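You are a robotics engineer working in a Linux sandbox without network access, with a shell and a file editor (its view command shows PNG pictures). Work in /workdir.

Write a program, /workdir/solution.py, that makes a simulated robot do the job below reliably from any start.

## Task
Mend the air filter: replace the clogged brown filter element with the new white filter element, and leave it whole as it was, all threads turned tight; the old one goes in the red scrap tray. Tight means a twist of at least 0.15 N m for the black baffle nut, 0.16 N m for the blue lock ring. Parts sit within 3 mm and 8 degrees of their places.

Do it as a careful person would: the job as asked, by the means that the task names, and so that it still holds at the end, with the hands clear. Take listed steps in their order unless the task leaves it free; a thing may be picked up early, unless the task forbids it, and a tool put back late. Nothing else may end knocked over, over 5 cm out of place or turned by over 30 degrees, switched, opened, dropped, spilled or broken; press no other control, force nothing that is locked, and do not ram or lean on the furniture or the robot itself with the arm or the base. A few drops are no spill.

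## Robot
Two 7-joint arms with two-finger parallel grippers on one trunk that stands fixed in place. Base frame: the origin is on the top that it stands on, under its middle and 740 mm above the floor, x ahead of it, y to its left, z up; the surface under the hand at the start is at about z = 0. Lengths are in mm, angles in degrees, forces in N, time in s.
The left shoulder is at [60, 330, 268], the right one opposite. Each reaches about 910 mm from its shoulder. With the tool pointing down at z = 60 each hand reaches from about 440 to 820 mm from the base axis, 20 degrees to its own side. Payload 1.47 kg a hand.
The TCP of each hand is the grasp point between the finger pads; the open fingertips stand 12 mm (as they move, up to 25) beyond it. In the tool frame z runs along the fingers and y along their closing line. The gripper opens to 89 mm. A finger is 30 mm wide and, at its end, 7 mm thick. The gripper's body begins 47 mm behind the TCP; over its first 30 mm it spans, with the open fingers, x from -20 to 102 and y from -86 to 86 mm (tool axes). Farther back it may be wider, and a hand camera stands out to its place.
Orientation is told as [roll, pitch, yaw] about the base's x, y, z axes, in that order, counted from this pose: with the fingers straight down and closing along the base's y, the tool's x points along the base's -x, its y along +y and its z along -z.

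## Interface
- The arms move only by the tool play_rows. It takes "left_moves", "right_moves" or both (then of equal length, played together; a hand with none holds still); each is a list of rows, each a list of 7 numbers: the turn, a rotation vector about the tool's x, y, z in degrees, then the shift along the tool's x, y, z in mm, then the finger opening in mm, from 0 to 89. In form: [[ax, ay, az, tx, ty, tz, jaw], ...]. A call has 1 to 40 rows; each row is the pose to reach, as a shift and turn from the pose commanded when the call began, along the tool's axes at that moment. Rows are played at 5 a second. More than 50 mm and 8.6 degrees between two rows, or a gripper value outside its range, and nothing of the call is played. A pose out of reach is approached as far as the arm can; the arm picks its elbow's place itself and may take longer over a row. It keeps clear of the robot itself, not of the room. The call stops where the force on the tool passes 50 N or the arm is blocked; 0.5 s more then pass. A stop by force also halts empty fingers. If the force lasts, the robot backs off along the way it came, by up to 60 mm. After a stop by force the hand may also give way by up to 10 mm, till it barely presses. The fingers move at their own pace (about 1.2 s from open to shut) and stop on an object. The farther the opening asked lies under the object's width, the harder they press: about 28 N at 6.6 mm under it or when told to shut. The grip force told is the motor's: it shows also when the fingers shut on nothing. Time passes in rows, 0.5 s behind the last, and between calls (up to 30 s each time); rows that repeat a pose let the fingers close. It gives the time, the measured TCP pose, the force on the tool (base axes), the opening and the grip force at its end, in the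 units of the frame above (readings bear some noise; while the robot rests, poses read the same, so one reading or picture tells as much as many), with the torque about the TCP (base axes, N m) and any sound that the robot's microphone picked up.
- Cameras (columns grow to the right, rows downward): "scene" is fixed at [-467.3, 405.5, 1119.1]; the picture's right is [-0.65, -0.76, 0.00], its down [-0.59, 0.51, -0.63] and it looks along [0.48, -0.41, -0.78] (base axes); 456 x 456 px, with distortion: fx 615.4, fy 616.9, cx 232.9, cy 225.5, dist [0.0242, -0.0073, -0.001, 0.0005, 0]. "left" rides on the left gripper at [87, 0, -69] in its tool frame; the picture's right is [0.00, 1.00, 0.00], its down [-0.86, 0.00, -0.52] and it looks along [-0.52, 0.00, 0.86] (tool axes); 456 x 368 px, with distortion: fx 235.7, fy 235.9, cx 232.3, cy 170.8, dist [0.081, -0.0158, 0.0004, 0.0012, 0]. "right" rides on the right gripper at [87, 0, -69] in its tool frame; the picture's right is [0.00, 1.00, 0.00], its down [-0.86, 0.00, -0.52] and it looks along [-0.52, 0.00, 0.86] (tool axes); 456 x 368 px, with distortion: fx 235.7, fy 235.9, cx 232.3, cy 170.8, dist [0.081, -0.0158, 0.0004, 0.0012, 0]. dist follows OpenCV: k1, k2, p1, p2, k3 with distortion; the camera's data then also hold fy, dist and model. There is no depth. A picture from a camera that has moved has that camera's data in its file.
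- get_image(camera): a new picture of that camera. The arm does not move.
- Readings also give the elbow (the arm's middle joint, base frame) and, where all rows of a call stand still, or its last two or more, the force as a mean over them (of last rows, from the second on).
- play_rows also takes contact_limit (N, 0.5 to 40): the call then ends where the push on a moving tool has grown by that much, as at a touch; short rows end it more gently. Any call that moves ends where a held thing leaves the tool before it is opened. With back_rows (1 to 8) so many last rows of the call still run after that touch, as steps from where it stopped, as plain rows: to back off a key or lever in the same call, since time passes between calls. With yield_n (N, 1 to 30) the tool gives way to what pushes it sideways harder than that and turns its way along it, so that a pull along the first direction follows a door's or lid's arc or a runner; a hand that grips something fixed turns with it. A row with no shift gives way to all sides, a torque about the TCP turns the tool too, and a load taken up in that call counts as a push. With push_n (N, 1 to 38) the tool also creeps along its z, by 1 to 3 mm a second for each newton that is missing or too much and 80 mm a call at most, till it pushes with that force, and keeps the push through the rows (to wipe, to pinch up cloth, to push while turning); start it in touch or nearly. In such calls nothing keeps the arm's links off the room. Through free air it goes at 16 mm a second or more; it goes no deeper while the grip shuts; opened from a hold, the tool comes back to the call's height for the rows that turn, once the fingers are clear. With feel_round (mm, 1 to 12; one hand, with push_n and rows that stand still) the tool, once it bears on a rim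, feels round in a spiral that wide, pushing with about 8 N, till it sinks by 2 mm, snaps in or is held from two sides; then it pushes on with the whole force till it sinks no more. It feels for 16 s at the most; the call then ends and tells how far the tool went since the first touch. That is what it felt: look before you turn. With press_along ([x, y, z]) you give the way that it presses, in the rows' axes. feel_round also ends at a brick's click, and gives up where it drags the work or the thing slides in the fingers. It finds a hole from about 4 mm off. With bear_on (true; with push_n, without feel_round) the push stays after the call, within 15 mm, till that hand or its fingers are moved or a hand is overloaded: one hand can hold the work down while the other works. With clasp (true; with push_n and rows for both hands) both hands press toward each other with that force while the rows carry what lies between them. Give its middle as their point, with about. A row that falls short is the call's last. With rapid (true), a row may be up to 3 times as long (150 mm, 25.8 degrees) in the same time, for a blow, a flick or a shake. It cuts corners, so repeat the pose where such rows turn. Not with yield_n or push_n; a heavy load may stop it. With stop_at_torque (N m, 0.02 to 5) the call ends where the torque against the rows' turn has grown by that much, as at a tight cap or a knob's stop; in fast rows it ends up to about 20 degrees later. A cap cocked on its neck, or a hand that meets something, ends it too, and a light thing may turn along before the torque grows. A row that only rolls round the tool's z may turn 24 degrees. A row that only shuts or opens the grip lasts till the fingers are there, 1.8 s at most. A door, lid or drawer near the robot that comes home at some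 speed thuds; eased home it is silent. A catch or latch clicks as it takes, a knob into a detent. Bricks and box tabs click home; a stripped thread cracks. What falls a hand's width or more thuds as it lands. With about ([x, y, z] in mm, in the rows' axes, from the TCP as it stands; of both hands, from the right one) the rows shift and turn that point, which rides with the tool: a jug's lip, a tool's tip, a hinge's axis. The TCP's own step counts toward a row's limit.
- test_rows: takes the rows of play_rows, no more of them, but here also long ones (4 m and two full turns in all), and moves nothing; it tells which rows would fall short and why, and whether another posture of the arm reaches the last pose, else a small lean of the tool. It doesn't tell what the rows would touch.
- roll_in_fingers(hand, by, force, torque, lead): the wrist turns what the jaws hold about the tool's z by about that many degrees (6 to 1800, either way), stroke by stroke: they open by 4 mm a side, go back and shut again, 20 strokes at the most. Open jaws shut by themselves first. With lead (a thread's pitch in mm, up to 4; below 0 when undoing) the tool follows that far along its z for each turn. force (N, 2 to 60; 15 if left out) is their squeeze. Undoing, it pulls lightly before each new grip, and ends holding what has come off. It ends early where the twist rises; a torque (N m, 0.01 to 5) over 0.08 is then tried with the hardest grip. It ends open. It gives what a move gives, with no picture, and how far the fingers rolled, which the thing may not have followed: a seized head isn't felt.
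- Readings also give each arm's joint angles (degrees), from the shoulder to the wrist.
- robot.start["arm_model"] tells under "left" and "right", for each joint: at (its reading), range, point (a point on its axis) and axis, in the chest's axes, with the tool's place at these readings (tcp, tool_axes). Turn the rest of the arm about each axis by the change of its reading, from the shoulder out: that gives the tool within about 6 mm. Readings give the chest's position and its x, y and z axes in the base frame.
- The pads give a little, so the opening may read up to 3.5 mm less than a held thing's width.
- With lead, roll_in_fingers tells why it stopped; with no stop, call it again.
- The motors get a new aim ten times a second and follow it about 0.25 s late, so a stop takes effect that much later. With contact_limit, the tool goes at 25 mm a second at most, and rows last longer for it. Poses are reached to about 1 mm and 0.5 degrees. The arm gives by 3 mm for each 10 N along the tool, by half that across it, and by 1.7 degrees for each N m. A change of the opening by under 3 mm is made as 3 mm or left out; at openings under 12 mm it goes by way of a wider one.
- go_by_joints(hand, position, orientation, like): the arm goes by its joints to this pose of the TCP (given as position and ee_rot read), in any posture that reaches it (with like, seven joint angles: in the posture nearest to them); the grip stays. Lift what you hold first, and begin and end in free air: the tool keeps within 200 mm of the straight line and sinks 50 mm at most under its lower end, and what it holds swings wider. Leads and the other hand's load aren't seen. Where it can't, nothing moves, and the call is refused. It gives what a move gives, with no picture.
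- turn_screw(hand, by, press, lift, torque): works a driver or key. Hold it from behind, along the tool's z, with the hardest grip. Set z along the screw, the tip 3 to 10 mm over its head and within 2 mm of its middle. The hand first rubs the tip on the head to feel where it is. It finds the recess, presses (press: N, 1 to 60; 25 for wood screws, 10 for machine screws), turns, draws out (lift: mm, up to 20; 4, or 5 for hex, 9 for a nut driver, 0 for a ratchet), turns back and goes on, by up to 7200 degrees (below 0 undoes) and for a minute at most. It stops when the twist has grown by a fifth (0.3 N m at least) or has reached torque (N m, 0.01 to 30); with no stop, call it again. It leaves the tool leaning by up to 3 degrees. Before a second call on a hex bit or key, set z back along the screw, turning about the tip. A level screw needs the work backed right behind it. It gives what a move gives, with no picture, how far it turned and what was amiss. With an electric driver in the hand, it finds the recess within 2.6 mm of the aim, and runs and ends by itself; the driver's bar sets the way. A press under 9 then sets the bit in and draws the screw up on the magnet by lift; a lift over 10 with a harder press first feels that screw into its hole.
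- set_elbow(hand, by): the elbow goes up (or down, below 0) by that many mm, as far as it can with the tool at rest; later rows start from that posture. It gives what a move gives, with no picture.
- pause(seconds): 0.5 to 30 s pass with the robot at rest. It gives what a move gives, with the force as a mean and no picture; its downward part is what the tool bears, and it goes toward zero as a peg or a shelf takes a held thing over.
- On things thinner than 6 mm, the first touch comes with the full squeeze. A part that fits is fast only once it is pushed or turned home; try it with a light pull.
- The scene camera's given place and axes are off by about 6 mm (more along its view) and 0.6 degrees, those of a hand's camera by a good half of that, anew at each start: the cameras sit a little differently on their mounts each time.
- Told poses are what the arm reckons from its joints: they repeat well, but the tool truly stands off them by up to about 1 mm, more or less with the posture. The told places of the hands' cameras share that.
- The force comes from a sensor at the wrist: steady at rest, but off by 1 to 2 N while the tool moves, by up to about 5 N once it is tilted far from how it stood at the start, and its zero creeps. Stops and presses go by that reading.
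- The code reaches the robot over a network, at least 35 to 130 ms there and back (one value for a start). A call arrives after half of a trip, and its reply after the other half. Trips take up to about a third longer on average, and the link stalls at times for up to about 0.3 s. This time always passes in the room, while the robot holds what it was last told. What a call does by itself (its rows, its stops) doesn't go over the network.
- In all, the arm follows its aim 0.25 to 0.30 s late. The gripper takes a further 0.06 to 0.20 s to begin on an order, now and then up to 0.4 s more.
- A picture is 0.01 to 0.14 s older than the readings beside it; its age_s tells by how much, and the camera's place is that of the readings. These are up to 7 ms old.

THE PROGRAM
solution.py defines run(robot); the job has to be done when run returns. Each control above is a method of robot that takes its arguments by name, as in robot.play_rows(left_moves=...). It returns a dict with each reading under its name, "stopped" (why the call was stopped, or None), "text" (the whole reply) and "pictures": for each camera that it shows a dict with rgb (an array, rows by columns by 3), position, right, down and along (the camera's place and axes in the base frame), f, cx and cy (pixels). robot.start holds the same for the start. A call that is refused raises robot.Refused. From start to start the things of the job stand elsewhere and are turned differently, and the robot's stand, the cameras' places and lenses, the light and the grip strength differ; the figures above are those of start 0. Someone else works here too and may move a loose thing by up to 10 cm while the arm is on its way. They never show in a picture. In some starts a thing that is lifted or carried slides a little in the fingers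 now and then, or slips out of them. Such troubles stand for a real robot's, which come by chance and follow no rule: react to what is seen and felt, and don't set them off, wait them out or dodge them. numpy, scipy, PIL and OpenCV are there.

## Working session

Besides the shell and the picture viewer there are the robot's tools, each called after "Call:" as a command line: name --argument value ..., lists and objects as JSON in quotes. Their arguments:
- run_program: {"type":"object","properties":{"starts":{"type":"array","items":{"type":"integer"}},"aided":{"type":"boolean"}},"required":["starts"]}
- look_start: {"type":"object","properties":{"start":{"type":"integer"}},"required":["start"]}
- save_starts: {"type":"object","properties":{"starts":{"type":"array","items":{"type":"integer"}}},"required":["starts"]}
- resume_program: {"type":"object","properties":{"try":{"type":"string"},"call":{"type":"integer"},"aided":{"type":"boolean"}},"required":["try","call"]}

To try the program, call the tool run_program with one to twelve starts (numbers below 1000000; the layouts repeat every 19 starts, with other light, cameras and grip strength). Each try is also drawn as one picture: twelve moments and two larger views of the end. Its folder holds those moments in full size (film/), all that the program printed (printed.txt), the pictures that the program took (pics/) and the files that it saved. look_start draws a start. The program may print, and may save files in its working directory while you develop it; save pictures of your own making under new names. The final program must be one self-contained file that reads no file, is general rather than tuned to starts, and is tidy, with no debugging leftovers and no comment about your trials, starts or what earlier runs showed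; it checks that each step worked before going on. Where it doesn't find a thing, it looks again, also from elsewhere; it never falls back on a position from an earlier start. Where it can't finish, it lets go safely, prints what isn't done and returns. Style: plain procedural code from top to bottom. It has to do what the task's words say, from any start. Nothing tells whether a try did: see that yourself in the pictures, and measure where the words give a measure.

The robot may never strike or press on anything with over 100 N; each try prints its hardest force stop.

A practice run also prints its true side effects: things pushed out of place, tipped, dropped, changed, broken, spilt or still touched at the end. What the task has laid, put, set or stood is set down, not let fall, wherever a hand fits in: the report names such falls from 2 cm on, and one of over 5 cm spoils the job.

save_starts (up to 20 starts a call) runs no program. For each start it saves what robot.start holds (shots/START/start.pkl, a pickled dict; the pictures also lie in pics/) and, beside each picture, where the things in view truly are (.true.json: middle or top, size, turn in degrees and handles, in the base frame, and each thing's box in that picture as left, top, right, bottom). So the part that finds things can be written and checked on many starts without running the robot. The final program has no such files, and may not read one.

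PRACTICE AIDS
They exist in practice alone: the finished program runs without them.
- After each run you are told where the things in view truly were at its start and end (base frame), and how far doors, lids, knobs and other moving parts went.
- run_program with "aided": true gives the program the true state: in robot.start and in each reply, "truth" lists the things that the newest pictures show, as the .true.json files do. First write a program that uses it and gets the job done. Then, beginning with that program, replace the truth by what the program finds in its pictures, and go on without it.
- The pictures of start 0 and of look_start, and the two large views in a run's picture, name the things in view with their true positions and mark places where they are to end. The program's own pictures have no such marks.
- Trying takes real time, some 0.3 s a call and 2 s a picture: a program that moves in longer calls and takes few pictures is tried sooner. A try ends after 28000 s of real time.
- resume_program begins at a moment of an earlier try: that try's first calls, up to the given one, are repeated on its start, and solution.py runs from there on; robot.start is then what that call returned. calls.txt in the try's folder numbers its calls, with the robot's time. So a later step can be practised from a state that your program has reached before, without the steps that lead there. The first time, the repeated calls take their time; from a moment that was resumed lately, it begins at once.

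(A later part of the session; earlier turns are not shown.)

```bash
cd /workdir && cat dev/shim.py && cat mk.sh mkexp.sh && cat dev/e4.py
```

```text
# ==== development shim ====
import pickle as _pickle, traceback as _tb
_D = Record(n=0, calls=0, depth=0, truth=None, log=None, stack=[])
np.set_printoptions(precision=2, suppress=True, linewidth=220)
def _say(*a):
    print('  ' * len(_D.stack) + ' '.join(str(x) for x in a), file=_D.log, flush=True)
def _fmt(x):
    if isinstance(x, Record): return getattr(x, 'name', None) or (('view%d' % x.n) if hasattr(x, 'n') else '{' + ' '.join(k + '=' + _fmt(v) for k, v in vars(x).items()) + '}')
    if callable(x): return x.__name__
    if isinstance(x, (tuple, list)): return '(' + ', '.join(_fmt(y) for y in x) + ')' if len(x) < 7 else '[..]'
    if isinstance(x, np.ndarray) and x.size > 8: return 'arr'
    if isinstance(x, float): return '%.2f' % x
    return str(x)
_NAMES = {'bowl guard': 'guard', 'filter bowl': 'clear', 'baffle nut': 'nut', 'clogged element': 'brown', 'new element': 'white'}
def _truth(key):
    for t in _D.truth or []:
        if key in t['name']: return [t.get('centre'), t.get('tilt'), t.get('foot_top_z')]
_MODEL = {'left': {'at': [48.73, 4.29, 0.27, 94.34, -0.04, 81.35, -131.01], 'range': [[-175.0, 175.0], [-116.0, 118.0], [-175.0, 175.0], [-3.0, 181.0], [-175.0, 175.0], [-95.0, 178.0], [-175.0, 175.0]], 'point': [[60.0, 330.0, 0.0], [60.0, 330.0, 0.0], [74.5, 313.5, 292.2], [108.8, 274.0, 288.3], [338.6, 9.7, 313.5], [338.6, 9.7, 313.5], [388.5, -47.7, 216.5]], 'axis': [[0.0, 0.0, -1.0], [0.7516, 0.6596, 0.0], [-0.0494, 0.0563, -0.9972], [0.7547, 0.656, -0.0004], [-0.6486, 0.7462, 0.1502], [0.7548, 0.656, 0.0004], [-0.0005, -0.0001, 1.0]], 'slides': [False, False, False, False, False, False, False], 'tcp':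 [388.6, -47.7, 66.7], 'tool_axes': [[-1.0, 0.0003, -0.0005], [0.0003, 1.0, 0.0001], [0.0005, 0.0001, -1.0]]}, 'right': {'at': [-66.19, -20.6, 34.08, 109.85, 11.39, 87.49, 145.66], 'range': [[-175.0, 175.0], [-116.0, 118.0], [-175.0, 175.0], [-3.0, 181.0], [-175.0, 175.0], [-95.0, 178.0], [-175.0, 175.0]], 'point': [[60.0, -330.0, 0.0], [60.0, -330.0, 0.0], [18.4, -235.7, 274.3], [61.7, -261.0, 289.6], [355.6, -443.4, 350.5], [355.6, -443.4, 350.5], [418.3, -486.3, 253.5]], 'axis': [[0.0, 0.0, 1.0], [0.9149, 0.4037, 0.0], [-0.1421, 0.322, 0.936], [0.5461, 0.8142, -0.1972], [0.8247, -0.5638, -0.0437], [0.5644, 0.8255, 0.0002], [0.0002, 0.0001, -1.0]], 'slides': [False, False, False, False, False, False, False], 'tcp': [418.4, -486.2, 103.7], 'tool_axes': [[-1.0, 0.0003, -0.0002], [0.0003, 1.0, 0.0001], [0.0002, 0.0001, -1.0]]}}
class _Proxy:
    def __init__(s, robot): s.r = robot; s.start = dict({'arm_model': _MODEL}, **robot.start); s.Refused = robot.Refused
    def __getattr__(s, name):
        def call(**kw):
            r = getattr(s.r, name)(**kw); _D.calls += 1
            if name == 'get_image':
                _D.n += 1; _D.truth = r.get('truth')
                _pickle.dump({'pic': r['pictures']['left'], 'r': {k: v for k, v in job.reply.items() if k not in ('pictures', 'truth')}, 'truth': _D.truth, 'mount': job.mount, 'axis': job.axis,
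                              'held': job.held and dict(vars(job.held), part=job.held.part.name), 'stack': list(_D.stack), 'undone': RING_THREAD.undone, 'feet': {p.name: p.foot for p in PARTS}, 'tray': (TRAY.middle, getattr(TRAY, 'corners', None))}, open('%03d_%s.pkl' % (_D.n, _D.stack[-1].split()[0] if _D.stack else ''), 'wb'))
                _say('#%d picture %d' % (_D.calls, _D.n))
            elif name == 'test_rows':
                if 'every row is in reach' not in r['text']: _say('#%d test:' % _D.calls, r['text'][:160].replace('\n', ' '))
            else:
                extra = ' / '.join(l for l in r['text'].split('\n') if not l.startswith(('left_', 'right_', 'time_s', 'chest', 'left joints', 'right joints', 'head pan')))
                rows = kw.get('left_moves') or []
                _say('#%d' % _D.calls, name[:4], len(rows), 't', r['time_s'], r['left_position'], r['left_ee_rot'], 'F', r['left_contact_force'], 'T', r['left_torque'], 'w', r['left_gripper_width'], r['left_grasp_force'], 'E', r['left_elbow'], extra[:150])
            return r
        return call
def _wrap(name):
    f = globals().get(name)
    if f is None: return
    def g(*a, **k):
        if name != 'fit_resting': _say('>', name, *[_fmt(x) for x in a]); _D.stack.append(name + ' ' + ' '.join(_fmt(x) for x in a if isinstance(x, Record) and hasattr(x, 'name')))
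        try: r = f(*a, **k)
        except Trouble as e:
            _D.stack.pop(); _say('!', name, e); raise
        _D.stack.pop(); more = ''
        part = next((x for x in a if isinstance(x, Record) and hasattr(x, 'section')), job.held and job.held.part)
        if name in ('spot_standing', 'seen_slide', 'insert', 'scrap', 'best_rest', 'locate', 'seen_height', 'see_again') and part: more = 'TRUTH %s' % _truth(_NAMES[part.name])
        if name in ('see_again', 'locate') and part.foot is not None: more += ' mid %s tilt %.0f' % (middle_of(part, part.foot, part.axis), tilt_of(part.axis))
        if name == 'seen_slide': more += ' held %s %.1f foot %s' % (job.held.foot, job.held.pitch, held_foot())
        if name in ('spot_tray', 'scrap'): more += ' TRAY %s %s' % (TRAY.middle, _truth('tray'))
        if name == 'screw_on': more = 'TRUTH ring %s nut %s' % (_truth('ring'), _truth('nut'))
        if name == 'calibrate': more = 'axis %s mount %s TRUTH %s' % (job.axis, job.mount, _truth('ring'))
        if name == 'fit_resting' and not _D.stack[-1].startswith('see_again'): return r
        if r is not None or more: _say('<', name, _fmt(part) if part else '', _fmt(r), more)
        return r
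    g.__name__ = name; globals()[name] = g
for _n in ('survey calibrate unscrew screw_on take pick_up hover_over choose_grip seen_slide locate best_rest spot_standing spot_tray free_spot set_aside scrap insert lower_onto let_go travel seen_height see_again fit_resting wrench run_down back_off stand_down').split(): _wrap(_n)
_look = look
def look():
    v = _look(); v.n = _D.n; return v
_run = run
def run(robot):
    _D.log = open('log.txt', 'w'); _D.n = _D.calls = 0; _D.stack = []
    try: _run(_Proxy(robot))
    except Exception:
        _say(_tb.format_exc()); print(_tb.format_exc()[-600:])
#!/bin/sh
cd /workdir; cat dev/main.py dev/shim.py > solution.py; python3 -m py_compile solution.py; python3 -m pyflakes dev/main.py 2>/dev/null
#!/bin/sh
cd /workdir; cat dev/main.py dev/shim.py $1 > solution.py; python3 -m py_compile solution.py
# slips put in by the harness: the fingers open a little behind the program's back
_pick=pick_up
def pick_up(part):
    _pick(part)
    key=(part.name,[s.split()[0] for s in _D.stack][0] if _D.stack else '')
    if key not in _D.done and job.held.upright:
        _D.done.add(key)
        if _D.want(key): _D.armed=int(_D.rng.integers(1,4))
_get=_Proxy.__getattr__
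def _slipping(s,name):
    call=_get(s,name)
    def g(**kw):
        if name=='go_by_joints' and _D.armed and job.held:
            _D.armed-=1
            if not _D.armed or kw['position'][2]<job.pose[2]-20:
                _D.armed=0
                d=(np.array(kw['position'])-job.pose[:3])*[1,1,0]; d=unit(d)@job.axes*_D.rng.choice([0,0,3,8])
                s.r.play_rows(left_moves=[[0,0,0,*(d*k),job.held.width+3] for k in range(1,7)])
                r=s.r.play_rows(left_moves=[[0,0,0,*(-d*k),job.jaw] for k in range(1,7)])
                _say('SLIP',job.held.part.name,job.pose,np.linalg.norm(d)); print('slip',job.held.part.name,job.pose[:3].round())
                return r
        return call(**kw)
    return g
_Proxy.__getattr__=_slipping
_go=_run
def _run(robot):
    _D.rng=np.random.default_rng(int(abs(robot.start['left_position'][0]*10))+SEED); _D.done=set(); _D.armed=0
    _D.want=lambda key:_D.rng.random()<CHANCE
    _go(robot)
SEED,CHANCE=0,1.0
```

```bash
cd /workdir && sed -n 1,420p dev/main.py
```

```text
"""Replaces the element of the air filter, with the left arm and its hand camera.

Lengths are in mm, angles in degrees, forces in N and torques in N m.
A pose is (x, y, z, yaw, pitch) of the left TCP. Every part is round; its foot is the middle of its lower end.
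"""
from types import SimpleNamespace as Record

import cv2
import numpy as np
from scipy.optimize import least_squares
from scipy.spatial.transform import Rotation

UP = np.array([0.0, 0.0, 1.0])
FINGERS_DOWN = np.diag([-1.0, 1.0, -1.0])
ANY = 9.0
ATTEMPTS = 5

# The robot's own fixed bodies, as upright cylinders (x, y, radius, top).
ROBOT_BODIES = [(0, 0, 55, 900), (50, 0, 37, 145), (60, 330, 66, 900), (60, -330, 66, 400)]
RIGHT_ARM_AWAY = [-150, 15, 45, 110, 0, 50, 90]
LEFT_SHOULDER = (60, 330)
WORK_YAW = 225
STEEPEST_PITCH = 70
TURNING_PLACES = [(240, 0), (240, 100), (320, 150), (210, -90)]
SURVEY_POSES = [(300, -130, 380, 0, 30), (330, 130, 380, 0, 30), (300, 110, 330, 0, 0)]
FURTHER_POSES = [(230, -200, 350, 0, 10), (260, -60, 330, 60, 10), (380, 160, 340, 90, 0), (240, -120, 340, 225, 0)]
MAP_CELL = 4
MAP_POINTS = np.dstack([*np.mgrid[-100:700:MAP_CELL, -600:600:MAP_CELL], np.zeros((200, 300))])

# A thread has its lead and its number of turns. The hand works it at a pitch, with the TCP at an offset from
# the axis and at a height (when tight), in strokes between two yaws; it aims well above the needed twist.
RING_THREAD = Record(name="lock ring", lead=2.0, turns=2.0, width=57.6, needed=0.16, aim=0.3,
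                     pitch=30, offset=7.6, height=80.4, yaws=(-10, 70))
NUT_THREAD = Record(name="baffle nut", lead=1.0, turns=6.2, width=29.6, needed=0.15, aim=0.27,
                    pitch=0, offset=0.0, height=115.5, yaws=(170, 262))

# What is known of a part:
#   section   its outline as (radius, height); the guard's depends on the lock ring, see section_of
#   tone      the limits of its brightness, warmth and greenness against the table
#   patch     (radius, height) of a circle on it that has this tone
#   sure      the edge score that close views of it exceed
#   width     the opening that holds it; grip: the TCP's height over its foot when it does
#   seat      the height of its foot in the filter; entry: the height from which it can touch on the way there
#   tilts     those at which it can rest when it has fallen over
#   mark      how far up its axis the tone's middle then is; waist: how far up the fingers then take it
ELEMENT = dict(section=[(7, 0), (12.25, 0), (12.25, 36), (7, 36)], radius=12.4, height=36, patch=(9.7, 36),
               width=24.6, grip=44, seat=52, entry=99, thread=None, tilts=(90,), mark=18, waist=29)
OLD = Record(name="clogged element", tone=((-ANY, 0.14, -0.16), (-0.08, 0.9, 0.1)), sure=0.6, **ELEMENT)
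NEW = Record(name="new element", tone=((0.1, -0.16, -0.1), (ANY, 0.16, 0.1)), sure=0.53, **ELEMENT)
NUT = Record(name="baffle nut", section=[(3, 0), (15, 0), (15, 12), (0, 14.5), (0, 10), (3, 10)], radius=15,
             height=14.5, tone=((-ANY, -0.2, -0.15), (-0.33, 0.18, 0.12)), patch=(8, 13), sure=0.56,
             width=29.6, grip=27.5, seat=94.2, entry=99, thread=NUT_THREAD, tilts=(88, 180), mark=7, waist=21)
BOWL = Record(name="filter bowl", radius=21, height=86,
              section=[(0, 0), (21.4, 0), (21.4, 6.6), (18.6, 6.6), (18.6, 63.5), (17.2, 68.2), (13.4, 72),
                       (8.7, 74.3), (4.9, 75.3), (4.9, 83.3), (3.2, 85.8), (0, 85.8)],
              tone=((-ANY, 0.25, 0.02), (ANY, ANY, 0.6)), patch=(2, 84), sure=0.37,
              width=38.2, grip=63, seat=52, entry=103, thread=None, tilts=(92,), mark=80, waist=46)
GUARD = Record(name="bowl guard", section=None, radius=29, height=58,
               tone=((-ANY, -ANY, -0.3), (-0.05, -0.2, 0.1)), patch=(26, 12), sure=0.55,
               width=44.5, grip=51, seat=61, entry=146, thread=RING_THREAD, tilts=(96,), mark=4, waist=46)
PARTS = (GUARD, BOWL, NUT, OLD, NEW)
TRAY = Record(tone=((-ANY, 0.42, -ANY), (ANY, ANY, -0.22)), size=(100, 130), rim=35, floor=4)

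job = Record()


class Trouble(Exception):
    """A step did not work."""


class NoWay(Trouble):
    """The arm cannot get to a pose."""


# ------------------------------------------------------------------------------------------------ geometry

def unit(vectors):
    return vectors / (np.linalg.norm(vectors, axis=-1, keepdims=True) + 1e-9)


def direction(azimuth):
    angle = np.radians(azimuth)
    return np.stack([np.cos(angle), np.sin(angle), 0 * angle], -1)


def circle(radius, count=12):
    return radius * direction(np.arange(count) * 360 / count)


def square_grid(reach, step):
    steps = np.arange(-reach, reach + step / 2, step)
    return np.array([(x, y, 0) for x in steps for y in steps], float)


def at(place, height):
    return np.array([place[0], place[1], height], float)


def apart(a, b):
    return np.linalg.norm(np.asarray(a)[..., :2] - np.asarray(b)[..., :2], axis=-1)


def tilt_of(axis):
    return np.degrees(np.arccos(np.clip(axis[2], -1, 1)))


def tool_axes(yaw, pitch=0.0, roll=0.0):
    angles = np.stack(np.broadcast_arrays(roll, pitch, yaw), -1)
    return Rotation.from_euler("xyz", angles, degrees=True).as_matrix() @ FINGERS_DOWN


def pose_of(position, yaw, pitch=0.0):
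    return np.array([*position, yaw, pitch], float)


def raised(pose, by):
    return pose + [0, 0, by, 0, 0]


def line(start, end, step=35.0, turn=7.5):
    """Poses from after start up to end, no more than a step and a turn apart."""
    change = end - start
    count = int(np.ceil(max(np.linalg.norm(change[:3]) / step, np.linalg.norm(change[3:]) / turn, 1)))
    return start + change * np.arange(1, count + 1)[:, None] / count


def section_of(part, foot):
    """The part's section when its foot is there. The lock ring hangs down from the guard as far as it can."""
    if part is not GUARD:
        return part.section
    on_thread = abs(foot[2] - GUARD.seat) < 4
    hang = np.clip(foot[2], 0, 8) - on_thread * np.clip(RING_THREAD.lead * RING_THREAD.undone / 360, 0, 4)
    return [(25.5, -hang), (29, -hang), (29, 16.3 - hang), (22.5, 16.3 - hang), (22.5, 58), (20.25, 58),
            (20.25, 0), (25.5, 0)]


def extent(part, axis):
    """How far the part reaches below and above its foot when its axis points that way."""
    radii, heights = np.array(section_of(part, np.zeros(3))).T
    spread = radii * np.hypot(axis[0], axis[1])
    return (spread - heights * axis[2]).max(), (spread + heights * axis[2]).max()


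def middle_of(part, foot, axis):
    return foot + part.height / 2 * axis


# ------------------------------------------------------------------------------------------------ moving

def read_pose(hand="left"):
    roll, pitch, yaw = job.reply[hand + "_ee_rot"]
    return np.array(job.reply[hand + "_position"], float), tool_axes(yaw, pitch, roll)


def read_twist():
    return job.reply["left_torque"][2]


def read_force():
    return np.array(job.reply["left_contact_force"], float)


def track(gain):
    """Draws the reckoning of the commanded pose, on which all rows build, towards the measured pose."""
    position, axes = read_pose()
    turn = Rotation.from_matrix(job.axes.T @ axes).as_rotvec()
    job.position = job.position + gain * (position - job.position)
    job.axes = job.axes @ Rotation.from_rotvec(gain * turn).as_matrix()


def adopt_measured_pose():
    job.position, job.axes = read_pose()
    _, pitch, yaw = job.reply["left_ee_rot"]
    job.pose = pose_of(job.position, job.pose[3] + (yaw - job.pose[3] + 180) % 360 - 180, pitch)


def make_rows(way, position, axes, jaw):
    turns = Rotation.from_matrix(axes.T @ tool_axes(way[:, 3], way[:, 4])).as_rotvec(degrees=True)
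    return np.column_stack([turns, (way[:, :3] - position) @ axes, np.full(len(way), jaw)]).tolist()


def take_reply(reply, pose):
    """Notes where a move has ended, and checks that a held part is still there. Returns why it stopped."""
    job.reply = reply
    stopped = reply["stopped"] or ("out of reach" if "out of reach" in reply["text"] else None)
    if stopped:
        adopt_measured_pose()
    else:
        job.pose, job.position, job.axes = pose, pose[:3], tool_axes(*pose[3:])
    if job.held and (reply["left_gripper_width"] < job.held.width - 4 or reply["left_grasp_force"] < 3):
        part, job.held = job.held.part, None
        part.last_place = job.position
        raise Trouble(f"the {part.name} slipped out of the fingers")
    return stopped


def follow(way, **limits):
    """Plays the poses. Returns True if one of the given limits ended the way early."""
    for first in range(0, len(way), 40):
        poses = way[first:first + 40]
        rows = make_rows(poses, job.position, job.axes, job.jaw)
        stopped = take_reply(job.robot.play_rows(left_moves=rows, **limits), poses[-1])
        if stopped and (not limits or stopped == "out of reach"):
            raise Trouble(f"the arm was stopped ({stopped})")
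        if stopped:
            return True
    return False


def move(pose, step=35.0):
    """Goes straight to the pose through free air."""
    follow(line(job.pose, pose, step))
    track(1.0 if np.linalg.norm(read_pose()[0] - job.position) > 1.3 else 0.3)


def feel(pose, step, limit):
    """Goes straight towards the pose. Returns True if it touched something on the way."""
    return follow(line(job.pose, pose, step), contact_limit=limit)


def set_jaw(opening):
    job.jaw = float(opening)
    follow(job.pose[None])


def squeeze(width):
    """Shuts the fingers on a thing of that width. Returns whether they found it."""
    set_jaw(width - 7.5)
    return abs(job.reply["left_gripper_width"] - width) < 2.5 and job.reply["left_grasp_force"] > 8


def arm_chain(hand, joints):
    """The places of an arm's joints, and the position and axes of its tool, at these joint angles."""
    model = job.robot.start["arm_model"][hand]
    turns = unit(np.array(model["axis"])) * (joints - np.array(model["at"]))[:, None]
    axes, shift, places = np.eye(3), np.array(job.robot.start["chest position"], float), []
    for point, turn in zip(np.array(model["point"]), Rotation.from_rotvec(turns, degrees=True).as_matrix()):
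        places.append(axes @ point + shift)
        shift, axes = shift + axes @ (point - turn @ point), axes @ turn
    return places, axes @ model["tcp"] + shift, axes @ np.array(model["tool_axes"]).T


def posture(pose, like=None):
    """Joint angles of the left arm for the pose, or None. The elbow stands high, or else as in the posture
    given, and never further out than the shoulder, for there is a wall at that side."""
    low, high = np.array(job.robot.start["arm_model"]["left"]["range"]).T
    wanted = tool_axes(*pose[3:])

    def errors(joints):
        places, position, axes = arm_chain("left", joints)
        elbow = places[3] - places[1]
        sideways = np.cross(unit(at(places[4] - places[1], 0)), elbow)[2]
        liking = [joints[0] / 80, sideways / 30] if like is None else (joints - like) / 20
        beyond = np.maximum(np.maximum(low + 4 - joints, joints - high + 4), 0)
        return np.concatenate([position - pose[:3], 200 * (axes - wanted).ravel(), beyond,
                               [max(elbow[1] + 5, 0) / 8], liking])

    fit = least_squares(errors, [30, -10, 20, 120, 0, 60, pose[3] - 125] if like is None else like, max_nfev=40)
    return fit.x if np.abs(fit.fun[:19]).max() < 2 and fit.fun[19] < 5 else None


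def hops(start, start_joints, end, end_joints, depth=4):
    """Poses and postures up to the end, so close that going by joints keeps the tool near the straight line."""
    joints = (start_joints + end_joints) / 2
    first, middle, last = (np.append(position, 100 * axes[:, 2]) for _, position, axes in
                           (arm_chain("left", angles) for angles in (start_joints, joints, end_joints)))
    if depth == 0 or np.linalg.norm(middle - (first + last) / 2) < 9:
        return [(end, end_joints)]
    pose = (start + end) / 2
    joints = posture(pose, joints)
    if joints is None:
        raise NoWay(f"{np.round(pose)} is out of reach")
    return hops(start, start_joints, pose, joints, depth - 1) + hops(pose, joints, end, end_joints, depth - 1)


def swing_to(goal):
    """Goes to the pose by joints. Rows would leave the elbow's place to the arm, which does not see the room."""
    goal_joints = posture(goal)
    if goal_joints is None:
        raise NoWay(f"{np.round(goal)} is out of reach")
    for pose, joints in hops(job.pose, np.array(job.reply["left_joint angles"], float), goal, goal_joints):
        try:
            reply = job.robot.go_by_joints(hand="left", position=pose[:3].tolist(), like=joints.tolist(),
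                                           orientation=[0.0, float(pose[4]), float((pose[3] + 180) % 360 - 180)])
        except job.robot.Refused as refusal:
            raise NoWay(f"the arm cannot go to {np.round(pose)} ({refusal})")
        stopped = take_reply(reply, pose)
        if stopped:
            raise Trouble(f"the arm was stopped ({stopped})")


def put_right_arm_away():
    """Swings the right arm out to its own side, where it neither hides nor hinders anything."""
    position, axes = read_pose("right")
    _, pitch, yaw = job.reply["right_ee_rot"]
    way = line(pose_of(position, yaw, pitch), pose_of((330, -560, 450), yaw, pitch))
    job.reply = job.robot.play_rows(right_moves=make_rows(way, position, axes, 89.0))
    _, position, axes = arm_chain("right", RIGHT_ARM_AWAY)
    orientation = Rotation.from_matrix(axes @ FINGERS_DOWN).as_euler("xyz", degrees=True)
    job.reply = job.robot.go_by_joints(hand="right", position=position.tolist(), orientation=orientation.tolist(),
                                       like=RIGHT_ARM_AWAY)
    if np.linalg.norm(read_pose("right")[0] - position) > 40:
        raise Trouble("the right arm did not get out of the way")


# ------------------------------------------------------------------------------------------------ keeping clear

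def on_filter(part):
    return part.foot is not None and job.axis is not None and apart(part.foot, job.axis) < 8


def filter_top():
    """How high the filter reaches. A part whose place is not known may be on it."""
    stacked = [part for part in PARTS if on_filter(part) or part.foot is None]
    return max([99] + [part.seat + part.height for part in stacked if not (job.held and job.held.part is part)])


def obstacles(without=None):
    """The known things, but for one, as upright cylinders (x, y, radius, top)."""
    things = list(ROBOT_BODIES)
    if job.axis is not None:
        things += [(*job.axis[:2], 30, 70), (*job.axis[:2], 22, filter_top()), (*job.axis[:2], 58, 48)]
    if TRAY.middle is not None and without is not TRAY:
        things.append((*TRAY.middle[:2], 76, TRAY.rim))
    for part in PARTS:
        if part.foot is not None and part is not without and not on_filter(part):
            things.append((*part.foot[:2], part.radius, part.foot[2] + part.height))
    return np.array(things, float)


def room_at(points):
    """The level distance to the nearest clutter that is none of the job's things."""
    cells = np.round((points[..., :2] - MAP_POINTS[0, 0, :2]) / MAP_CELL).astype(int)
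    rows, columns = np.moveaxis(np.clip(cells, 0, np.array(job.room.shape) - 1), -1, 0)
    return job.room[rows, columns] + job.lean[rows, columns] * points[..., 2] + 1000 * (points[..., 2] > 320)


def clearance(poses, jaw, without=None):
    """For each pose, the least gap between the hand, taken as balls, and the known things or the clutter."""
    balls = np.array([(0, side * (jaw / 2 + out), z, radius) for side in (-1, 1)
                      for out, z, radius in ((3, 10, 15), (10, -15, 17), (22, -55, 22))]
                     + [(0, -18, -105, 38), (0, 18, -105, 38), (0, 0, -160, 48), (0, 0, -230, 55), (0, 0, -280, 65),
                        (55, 0, -100, 25), (88, 0, -80, 32)])
    centres = poses[:, None, :3] + balls[:, :3] @ tool_axes(poses[:, 3], poses[:, 4]).transpose(0, 2, 1)
    things = obstacles(without)
    gaps = np.maximum(apart(centres[:, :, None], things) - things[:, 2], centres[..., 2:] - things[:, 3]).min(2)
    return (np.minimum(gaps, room_at(centres)) - balls[:, 3]).min(1)


def cramp(poses):
    """How much too near to the shoulder the wrist is, so that rows would push the elbow out to the wall."""
    wrists = poses[..., :3] - 270 * tool_axes(poses[..., 3], poses[..., 4])[..., 2]
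    return np.maximum(285 - apart(wrists, LEFT_SHOULDER), 0)


def slack(part):
    """The room kept under a carried part, in case it slides in the fingers."""
    return 10 + 0.3 * part.height


def travel(goal):
    """Goes to the pose over the top of everything, by a place with room to turn where that is needed."""
    height = filter_top() + 42
    if job.held:
        height = filter_top() + job.held.part.grip + 8 * (job.held.part is GUARD) + slack(job.held.part)
    start, end = (raised(pose, max(height - pose[2], 0)) for pose in (job.pose, goal))
    routes = [[end]] + [[pose_of(at(place, start[2]), *start[3:]), pose_of(at(place, end[2]), *end[3:]), end]
                        for place in TURNING_PLACES]

    def effort(route):
        way = np.vstack([line(a, b) for a, b in zip([start] + route, route)])
        return len(way) + np.maximum(20 - clearance(way, job.jaw), 0).sum()

    routes.sort(key=effort)
    if start[2] > job.pose[2] + 1:
        if cramp(start):
            swing_to(start)
        else:
            move(start, 20)
    for route in routes:
        try:
            for corner in route:
                swing_to(corner)
            break
        except NoWay:
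            if route is routes[-1]:
                raise
    if end[2] > goal[2] + 1:
        if cramp(goal):
            swing_to(goal)
        elif feel(goal, 5, 8):
            raise Trouble("the hand met something on its way down")


def best_pose(poses, costs):
    """The index of the cheapest pose in reach. Poses like those already tried in this step come last."""
    costs = costs + 0.4 * cramp(poses)
    for tried in job.tried_poses:
        costs = costs + 30 * (abs(poses - tried).max(1) < 20)
    for index in np.argsort(costs)[:40]:
        if posture(poses[index]) is not None and posture(raised(poses[index], 110)) is not None:
            job.tried_poses.append(poses[index])
            return index
    raise NoWay(f"the hand cannot get to {np.round(poses[costs.argmin(), :3])}")


def overlook(place, height, turn=0):
    """Brings the hand to that height above the place, turned by about that much and so that it has room."""
    poses = np.array([pose_of(at(place, height), yaw) for yaw in range(0, 270, 15)])
    costs = np.maximum(25 - clearance(poses, job.jaw), 0) + 0.05 * abs(abs(poses[:, 3] - job.pose[3]) - turn)
    travel(poses[best_pose(poses, costs)])


# ------------------------------------------------------------------------------------------------ pictures

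def bare_table(slopes, rgb):
    """Mask of the bare table: the largest smooth stretch that reaches into the picture's upper half."""
    slope = np.linalg.norm(cv2.GaussianBlur(np.dstack(slopes), (0, 0), 1.0), axis=2)
    smooth = (slope < max(0.011, 2.5 * np.median(slope))).astype(np.uint8)
    _, labels = cv2.connectedComponents(cv2.erode(smooth, cv2.getStructuringElement(cv2.MORPH_ELLIPSE, (9, 9))))
```

```bash
cd /workdir && sed -n 420,830p dev/main.py
```

```text
    _, labels = cv2.connectedComponents(cv2.erode(smooth, cv2.getStructuringElement(cv2.MORPH_ELLIPSE, (9, 9))))
    upper = slice(len(labels) // 2)
    sizes = np.bincount(labels[upper].ravel(), weights=rgb[upper].min(2).ravel(), minlength=2)
    table = (labels == 1 + sizes[1:].argmax()).astype(np.uint8)
    return cv2.dilate(table, cv2.getStructuringElement(cv2.MORPH_ELLIPSE, (13, 13))).astype(np.float32)


def tones_against(rgb, bare):
    """Brightness, warmth and greenness against the table nearby, which cancels light and colour cast."""
    weight = cv2.GaussianBlur(bare, (0, 0), 20)[..., None]
    usual = np.median(rgb[bare > 0] if bare.any() else rgb[:, 0], 0)
    table = (cv2.GaussianBlur(rgb * bare[..., None], (0, 0), 20) + 0.01 * usual) / (weight + 0.01)
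    mix = np.float32([[1 / 3, 1, -0.5], [1 / 3, 0, 1], [1 / 3, -1, -0.5]])
    return np.log((rgb + 10) / (table + 10)) @ mix


def tone_mask(view, tone):
    return ((view.tones > tone[0]) & (view.tones < tone[1])).all(2).astype(np.float32)


def make_view(picture):
    rgb = cv2.GaussianBlur(picture["rgb"].astype(np.float32), (0, 0), 0.8)
    level = cv2.GaussianBlur(rgb, (0, 0), 4) + 25
    mix = np.float32([[1 / 3, 1.2, -0.6], [1 / 3, 0, 1.2], [1 / 3, -1.2, -0.6]])
    slopes = [cv2.Sobel(rgb, cv2.CV_32F, dx, 1 - dx) / 8 / level @ mix for dx in (1, 0)]
    bare = bare_table(slopes, rgb)
    return Record(slopes=slopes, bare=bare, tones=tones_against(rgb, bare),
                  told_eye=np.array(picture["position"], float),
                  told_axes=np.column_stack([picture[key] for key in ("right", "down", "along")]),
                  matrix=np.array([[picture["f"], 0, picture["cx"]],
                                   [0, picture.get("fy", picture["f"]), picture["cy"]], [0, 0, 1]]),
                  dist=np.array(picture.get("dist", np.zeros(5)), float))


def mount_view(view, mount):
    """Corrects the camera's told place by the shift and turn that it has on its mount."""
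    view.eye = view.told_eye + view.told_axes @ mount[:3]
    view.axes = view.told_axes @ Rotation.from_rotvec(mount[3:], degrees=True).as_matrix()
    return view


def look():
    """Takes a picture with the left hand's camera and prepares it."""
    return mount_view(make_view(job.robot.get_image(camera="left")["pictures"]["left"]), job.mount)


def views_around(place, height):
    """Pictures from above the place, and then from further off, for as long as more are asked for."""
    for count, pose in enumerate([None, None] + SURVEY_POSES + FURTHER_POSES):
        try:
            if pose is None:
                overlook(place, height + 50 * count, 90 * count)
            else:
                travel(np.array(pose, float))
        except NoWay:
            continue
        yield look()


def project(view, points):
    local = (points - view.eye) @ view.axes
    x, y = np.moveaxis(np.clip(local[..., :2] / np.maximum(local[..., 2:], 1), -1.3, 1.3), -1, 0)
    k1, k2, p1, p2, k3 = view.dist
    r2 = x * x + y * y
    gain = 1 + r2 * (k1 + r2 * (k2 + r2 * k3))
    bent = np.stack([x * gain + 2 * p1 * x * y + p2 * (r2 + 2 * x * x),
                     y * gain + 2 * p2 * x * y + p1 * (r2 + 2 * y * y)], -1)
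    return bent * np.diag(view.matrix)[:2] + view.matrix[:2, 2]


def back_project(view, pixels, height):
    flat = cv2.undistortPoints(np.reshape(pixels, (-1, 1, 2)).astype(float), view.matrix, view.dist)[:, 0]
    rays = np.column_stack([flat, np.ones(len(flat))]) @ view.axes.T
    points = view.eye + rays * ((height - view.eye[2]) / np.minimum(rays[:, 2:], -0.05))
    return points.reshape(np.shape(pixels)[:-1] + (3,))


def sample(image, pixels):
    flat = pixels.reshape(-1, pixels.shape[-2], 2).astype(np.float32)
    return cv2.remap(image, flat, None, cv2.INTER_LINEAR, borderValue=0).reshape(pixels.shape[:-1] + image.shape[2:])


# ------------------------------------------------------------------------------------------------ fitting outlines

def outline(view, section, foot, axis):
    """The edges that a round part shows in the view, as points with their tangents."""
    eye = view.eye - foot + [0.01, 0.02, 0.03]
    side = unit(eye - axis * (eye @ axis))
    frame = np.array([side, np.cross(axis, side), axis])
    eye = frame @ eye
    corners = np.array(section, float)
    runs = np.roll(corners, -1, 0) - corners
    normals = unit(runs)[:, ::-1] * [1, -1]
    points, tangents = [], []
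    for (r, z), run, normal, before in zip(corners, runs, normals, np.roll(normals, 1, 0)):
        cos, sin, _ = circle(1, int(12 + 2.4 * r)).T
        facing = [n[0] * (eye[0] * cos - r) + n[1] * (eye[2] - z) > 0 for n in (normal, before)]
        rim = (facing[0] | facing[1] if normal @ before < 0.5 else facing[0] ^ facing[1]) & (r > 0)
        points.append(np.column_stack([r * cos, r * sin, z + 0 * cos])[rim])
        tangents.append(np.column_stack([-sin, cos, 0 * cos])[rim])
        cos = (r - normal[1] * (eye[2] - z) / max(normal[0], 1e-6)) / eye[0]
        if normal[0] > 0 and abs(cos) < 1:
            count = int(np.hypot(*run) / 2.5) + 1
            radii, heights = ([r, z] + run * (np.arange(count)[:, None] + 0.5) / count).T
            for sin in np.sqrt(1 - cos * cos) * np.array([-1, 1]):
                points.append(np.column_stack([radii * cos, radii * sin, heights]))
                tangents.append(np.tile(unit(np.array([run[0] * cos, run[0] * sin, run[1]])), (count, 1)))
    points, tangents = np.vstack(points), np.vstack(tangents)
    solid = cv2.fillPoly(np.zeros((700, 200), np.uint8), [np.int32(np.round(corners * 5 + [0, 100]))], 1)
    solid = cv2.erode(solid, np.ones((3, 3), np.uint8))
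    rays = points + unit(eye - points) * np.arange(1.0, 90.0)[:, None, None]
    hidden = sample(solid, np.dstack([np.hypot(rays[..., 0], rays[..., 1]) * 5, rays[..., 2] * 5 + 100])).any(0)
    return Record(view=view, foot=foot, points=points[~hidden] @ frame + foot, tangents=tangents[~hidden] @ frame)


def moved(edges, foot, turn=np.eye(3)):
    return Record(view=edges.view, foot=foot, points=(edges.points - edges.foot) @ turn.T + foot,
                  tangents=edges.tangents @ turn.T)


def image_normals(edges):
    step = unit(project(edges.view, edges.points + 0.3 * edges.tangents) - project(edges.view, edges.points))
    return step[..., ::-1] * [1, -1]


def edge_strength(view, pixels, normals):
    """How much the picture changes across and along an expected edge."""
    slope_x, slope_y = (sample(slope, pixels) for slope in view.slopes)
    nx, ny = normals[..., :1], normals[..., 1:]
    return np.linalg.norm(slope_x * nx + slope_y * ny, axis=-1), np.linalg.norm(slope_x * ny - slope_y * nx, axis=-1)


def edge_score(edges, shifts=np.zeros((1, 3))):
    """For each shift of an outline, from 0 to 1, how well it lies on the picture's edges."""
    across, along = edge_strength(edges.view, project(edges.view, edges.points + shifts[:, None]), image_normals(edges))
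    clean = np.maximum(across - along, 0)
    return (clean / (clean + 0.025)).mean(1)


def match_edges(edges, reach=2.0):
    """For each outline point the nearby edge of the picture: its pixel, its normal and a weight."""
    pixels, normals = project(edges.view, edges.points), image_normals(edges)
    steps = np.arange(-reach, reach + 0.01, 0.25)
    across, along = edge_strength(edges.view, pixels + steps[:, None, None] * normals, normals)
    best, top = across.argmax(0), across.max(0)
    crest = np.maximum(across - 0.8 * top, 0)
    offsets = steps @ crest / (crest.sum(0) + 1e-9)
    clean = np.maximum(top - along[best, np.arange(len(best))], 0)
    weights = clean / (clean + 0.03) * (best > 0) * (best < len(steps) - 1)
    return pixels + offsets[:, None] * normals, normals, weights


def edge_errors(outlines, matches):
    return np.concatenate([((project(edges.view, edges.points) - pixels) * normals).sum(1) * weights
                           for edges, (pixels, normals, weights) in zip(outlines, matches)])


def best_shift(views, section, foot, axis, shifts):
    """The part, shifted to where its outline lies best: its foot, its axis and the edge score."""
    scores = np.mean([edge_score(outline(view, section, foot, axis), shifts) for view in views], 0)
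    return Record(foot=foot + shifts[scores.argmax()], axis=axis, score=scores.max())


def fit_outline(views, section, guess, shifts, turn=0.0):
    """Refines the guess. It may move along the shifts and turn about the upright, each as far as is likely.
    The fit's merit counts the outline points that lie right on an edge, less a charge for every point."""
    outlines = [outline(view, section, guess.foot, guess.axis) for view in views]

    def placed(amounts):
        foot = guess.foot + amounts[1:] @ shifts
        rotation = Rotation.from_rotvec(amounts[0] * turn * UP, degrees=True).as_matrix()
        return [moved(edges, foot, rotation) for edges in outlines], rotation

    amounts = np.zeros(1 + len(shifts))
    for reach in (3.0, 2.0, 1.75):
        matches = [match_edges(edges, reach) for edges in placed(amounts)[0]]
        amounts = least_squares(lambda a: np.append(edge_errors(placed(a)[0], matches), 0.5 * a), amounts,
                                loss="soft_l1", f_scale=0.4).x
    fitted, rotation = placed(amounts)
    weights = np.concatenate([weights for _, _, weights in matches])
    hits = weights * np.exp(-(edge_errors(fitted, matches) / (weights + 1e-9)) ** 2)
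    return Record(foot=fitted[0].foot, axis=rotation @ guess.axis, merit=(hits - 0.2).sum(),
                  score=np.mean([edge_score(edges) for edges in fitted]))


def fit_resting(views, part, foot, axis, reach):
    """The best fit of the part where it rests in about that way, within reach of that foot."""
    section = section_of(part, foot)
    guess = best_shift(views, section, foot, axis, square_grid(reach, 1))
    return fit_outline(views, section, guess, 3 * np.eye(3)[:2], turn=4.0 * (abs(axis[2]) < 0.9))


def best_fit(fits):
    return max(fits, key=lambda fit: fit.merit, default=Record(foot=None, axis=UP, score=0.0, merit=-np.inf))


# ------------------------------------------------------------------------------------------------ finding things

def tone_spots(view, tone, radius, height, apron):
    """The places at that height where a circle of that radius has the tone and its surroundings have not, with
    open ground at the apron's distance. The clearest come first."""
    rows, columns = view.bare.shape
    centres = back_project(view, np.dstack(np.meshgrid(np.arange(0, columns, 2), np.arange(0, rows, 2))), height)

    def share(mask, middles, distance):
        return sample(mask, project(view, middles + circle(distance)[:, None, None])).mean(0)

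    mask = tone_mask(view, tone)
    colour = cv2.GaussianBlur(share(mask, centres, radius) - share(mask, centres, 1.3 * radius + 9), (0, 0), 0.7)
    ground = share(np.maximum(view.bare, tone_mask(view, TRAY.tone)), centres * [1, 1, 0], apron)
    peaks = (colour > 0.2) & (ground > 0.2) & (colour >= cv2.dilate(colour, np.ones((7, 7), np.uint8)))
    spots = []
    for spot in centres[peaks][np.argsort(-(colour * np.sqrt(ground))[peaks])]:
        if not spots or apart(spots, spot).min() > 7:
            spots.append(spot)
    return spots


def spot_standing(view, part, floor, apron):
    """The best fit of the part standing upright at that height."""
    radius, height = part.patch
    spots = tone_spots(view, part.tone, radius, floor + height, apron)
    return best_fit(fit_resting([view], part, at(spot, floor), UP, 7) for spot in spots[:6])


def spot_tray(view):
    """Notes the tray's place if the picture shows its whole rim. Returns whether it does."""
    mask = cv2.morphologyEx(tone_mask(view, TRAY.tone).astype(np.uint8), cv2.MORPH_CLOSE, np.ones((5, 5), np.uint8))
    for contour in cv2.findContours(mask, cv2.RETR_EXTERNAL, cv2.CHAIN_APPROX_NONE)[0]:
        box = cv2.minAreaRect(back_project(view, contour[:, 0], TRAY.rim)[:, :2].astype(np.float32))
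        excess = np.sort(box[1]) - TRAY.size
        whole = contour.min() > 1 and (contour.max(0) < np.array(mask.shape[::-1]) - 2).all()
        if whole and excess.min() > -10 and excess.max() < 28:
            TRAY.middle, TRAY.corners = at(box[0], TRAY.floor), cv2.boxPoints(box)
            return True
    return False


def map_clutter(views):
    """Maps the distance to whatever stands on the table besides the robot and the job's things. A front that
    faces the robot, short of the back wall, is the leaflet's, which leans away."""
    free = np.any([sample(view.bare, project(view, MAP_POINTS)) > 0.5 for view in views], 0)
    known = [(job.axis, 105), (TRAY.middle, 100), (NEW.foot, 45)] + [(body, 120) for body in ROBOT_BODIES]
    for place, radius in known:
        free |= apart(MAP_POINTS, place) < radius
    free |= MAP_POINTS[..., 0] < 110
    free = cv2.morphologyEx(free.astype(np.uint8), cv2.MORPH_CLOSE, np.ones((3, 3), np.uint8))
    outside, inside = (cv2.distanceTransform(mask, cv2.DIST_L2, 5) for mask in (free, 1 - free))
    job.room = MAP_CELL * (outside - inside)
    facing = np.clip(-np.gradient(cv2.GaussianBlur(job.room, (0, 0), 2), MAP_CELL, axis=0), 0, 1)
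    job.lean = 0.4 * facing ** 2 * (MAP_POINTS[..., 0] + facing * job.room < 520)


def set_filter_axis(place):
    job.axis = at(place, 0)
    for part in (GUARD, BOWL, NUT, OLD):
        part.foot = at(place, part.seat)


def survey():
    """Looks over the table from high up till it has found the filter, the new element and the tray.
    Returns the views, of which each further attempt takes more."""
    views, guards, elements = [], [], []
    for pose in SURVEY_POSES + FURTHER_POSES:
        travel(np.array(pose, float))
        views.append(look())
        guards.append(spot_standing(views[-1], GUARD, GUARD.seat, 90))
        elements.append(spot_standing(views[-1], NEW, 0, 32))
        if TRAY.middle is None:
            spot_tray(views[-1])
        sure = 0.42 if pose is FURTHER_POSES[-1] else 0.55
        found = {"filter": best_fit(guards).score > sure, NEW.name: best_fit(elements).score > sure,
                 "tray": TRAY.middle is not None}
        if all(found.values()) and len(views) >= len(SURVEY_POSES) + job.attempt:
            set_filter_axis(best_fit(guards).foot)
            NEW.foot = best_fit(elements).foot
            return views
    raise Trouble("I cannot find the " + " or the ".join(name for name in found if not found[name]))


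def calibrate():
    """Looks at the filter from all round, and fits its axis together with the camera's error on its mount."""
    foot, section = GUARD.foot, section_of(GUARD, GUARD.foot)
    outlines = []
    for pose in ((0, 0, 200, 262, 0), (0, 0, 172, WORK_YAW, 0), (0, 0, 200, 180, 0), (40, 40, 230, 100, 0),
                 (40, 0, 185, 60, 30), (40, 0, 230, 0, 30)):
        travel(pose + pose_of(job.axis, 0))
        view = look()
        outlines.append(outline(view, section, best_shift([view], section, foot, UP, square_grid(16, 1)).foot, UP))
    matches = [match_edges(edges) for edges in outlines]

    def errors(guess):
        for edges in outlines:
            mount_view(edges.view, guess[:6])
        placed = [moved(edges, foot + [*guess[6:], 0]) for edges in outlines]
        return np.concatenate([guess[:3] / 8, guess[3:6] / 0.8, edge_errors(placed, matches)])

    guess = np.zeros(8)
    for _ in range(3):
        guess = least_squares(errors, guess, loss="soft_l1", f_scale=0.4).x
        seen = foot + [*guess[6:], 0]
        outlines = [outline(mount_view(edges.view, guess[:6]), section, seen, UP) for edges in outlines]
        matches = [match_edges(edges, 1.75) for edges in outlines]
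    if np.median([edge_score(edges) for edges in outlines]) < 0.5:
        raise Trouble("the close views of the filter do not agree")
    job.mount = guess[:6]
    set_filter_axis(seen)


def find_things():
    views = survey()
    map_clutter(views)
    calibrate()
    map_clutter([mount_view(view, job.mount) for view in views])


def find_tray():
    """Finds the tray anew, for it may have been moved. Returns the view that shows it."""
    for view in views_around(TRAY.middle, 225):
        if spot_tray(view):
            return view
    raise Trouble("I cannot find the tray")


def in_tray(place):
    return cv2.pointPolygonTest(TRAY.corners, place[:2].tolist(), True) > 5


def open_spots(view, part, radius, height):
    """The best few spots of the part's tone that are neither on the clutter nor on a known thing."""
    things = obstacles(without=TRAY)
    return [spot for spot in tone_spots(view, part.tone, radius, height, part.radius + 25)
            if spot[0] > 0 and room_at(at(spot, 0)) > -15 and (apart(spot, things) > things[:, 2]).all()][:5]


def possible_rests(view, part):
    """The ways in which a lost part may rest, as foot, axis and how far off that may be: where the picture
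    shows its tone, upright or fallen, or back on the filter."""
    rests = [(spot, UP, 8) for spot in open_spots(view, part, *part.patch)]
    for spot in open_spots(view, part, min(part.patch[0], 9), part.radius):
        for tilt in np.radians(part.tilts):
            for azimuth in range(0, 360, 12 if tilt < 3 else 360):
                axis = np.sin(tilt) * direction(azimuth) + np.cos(tilt) * UP
                rests.append((spot - part.mark * axis, axis, 0.8 * part.radius))
    rests = [(at(foot, TRAY.floor * in_tray(foot) + extent(part, axis)[0]), axis, reach) for foot, axis, reach in rests]
    radius, height = part.patch
    if any(apart(spot, job.axis) < 12 for spot in tone_spots(view, part.tone, radius, part.seat + height, 100)):
        rests += [(at(job.axis, part.seat + proud), UP, 2) for proud in (0, 5, 10)]
    return rests


def best_rest(views, part, rests):
    guesses = [best_shift(views, section_of(part, foot), foot, axis, square_grid(reach, 2))
               for foot, axis, reach in rests]
    guesses.sort(key=lambda guess: -guess.score)
    return best_fit(fit_resting(views, part, guess.foot, guess.axis, 2) for guess in guesses[:8])


def close_views(part, guess):
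    """Two pictures of the place of the guess, from different sides."""
    views = []
    for height, turn in ((130, 0), (110, 90)):
        overlook(middle_of(part, guess.foot, guess.axis), guess.foot[2] + extent(part, guess.axis)[1] + height, turn)
        views.append(look())
    return views


def locate(part):
    """Finds a lost part and the way it rests. What looks like it from afar has to do so from close by, too."""
    for view in views_around(part.last_place, 260):
        rests = possible_rests(view, part)
        for _ in range(2):
            guess = best_rest([view], part, rests)
            if guess.score < part.sure - 0.1:
                break
            try:
                fit = best_rest(close_views(part, guess), part, rests)
            except NoWay:
                fit = best_fit([])
            if fit.score > part.sure and fit.merit > 0:
                part.foot, part.axis = fit.foot, fit.axis
                return
            rests = [(foot, axis, reach) for foot, axis, reach in rests
                     if apart(foot + part.mark * axis, guess.foot + part.mark * guess.axis) > 35]
    raise Trouble(f"I cannot find the {part.name}")


def see_again(part, view, reach):
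    """Corrects the part's place by the view. Returns False, and takes it for lost, if it is not there."""
    fit = fit_resting([view], part, part.foot, part.axis, reach)
    part.last_place = part.foot
    part.foot, part.axis = (fit.foot if fit.score > min(part.sure, 0.42) else None), fit.axis
    return part.foot is not None


# ------------------------------------------------------------------------------------------------ taking parts

def opening_for(part, width):
    return max(width + 20, 2 * part.radius + 10)


def standing_grips(part):
    """Ways to take an upright part: the pose, the opening that holds it, the pitch for setting it down, a cost."""
    return [Record(pose=pose_of(part.foot + (part.grip - 12) * UP - 12 * tool_axes(yaw, pitch)[:, 2], yaw, pitch),
                   width=part.width, pitch=pitch, cost=0.02 * abs(yaw - WORK_YAW) + 0.5 * abs(pitch))
            for yaw in range(0, 270, 15) for pitch in ((0,) if part is NUT else (0, -15, -25))]


def fallen_grips(part, foot, axis):
    """Ways to take a fallen part. Where its top points to the camera's side, pitching the hand stands it up;
    any other grip serves only to bring it to a better place."""
```

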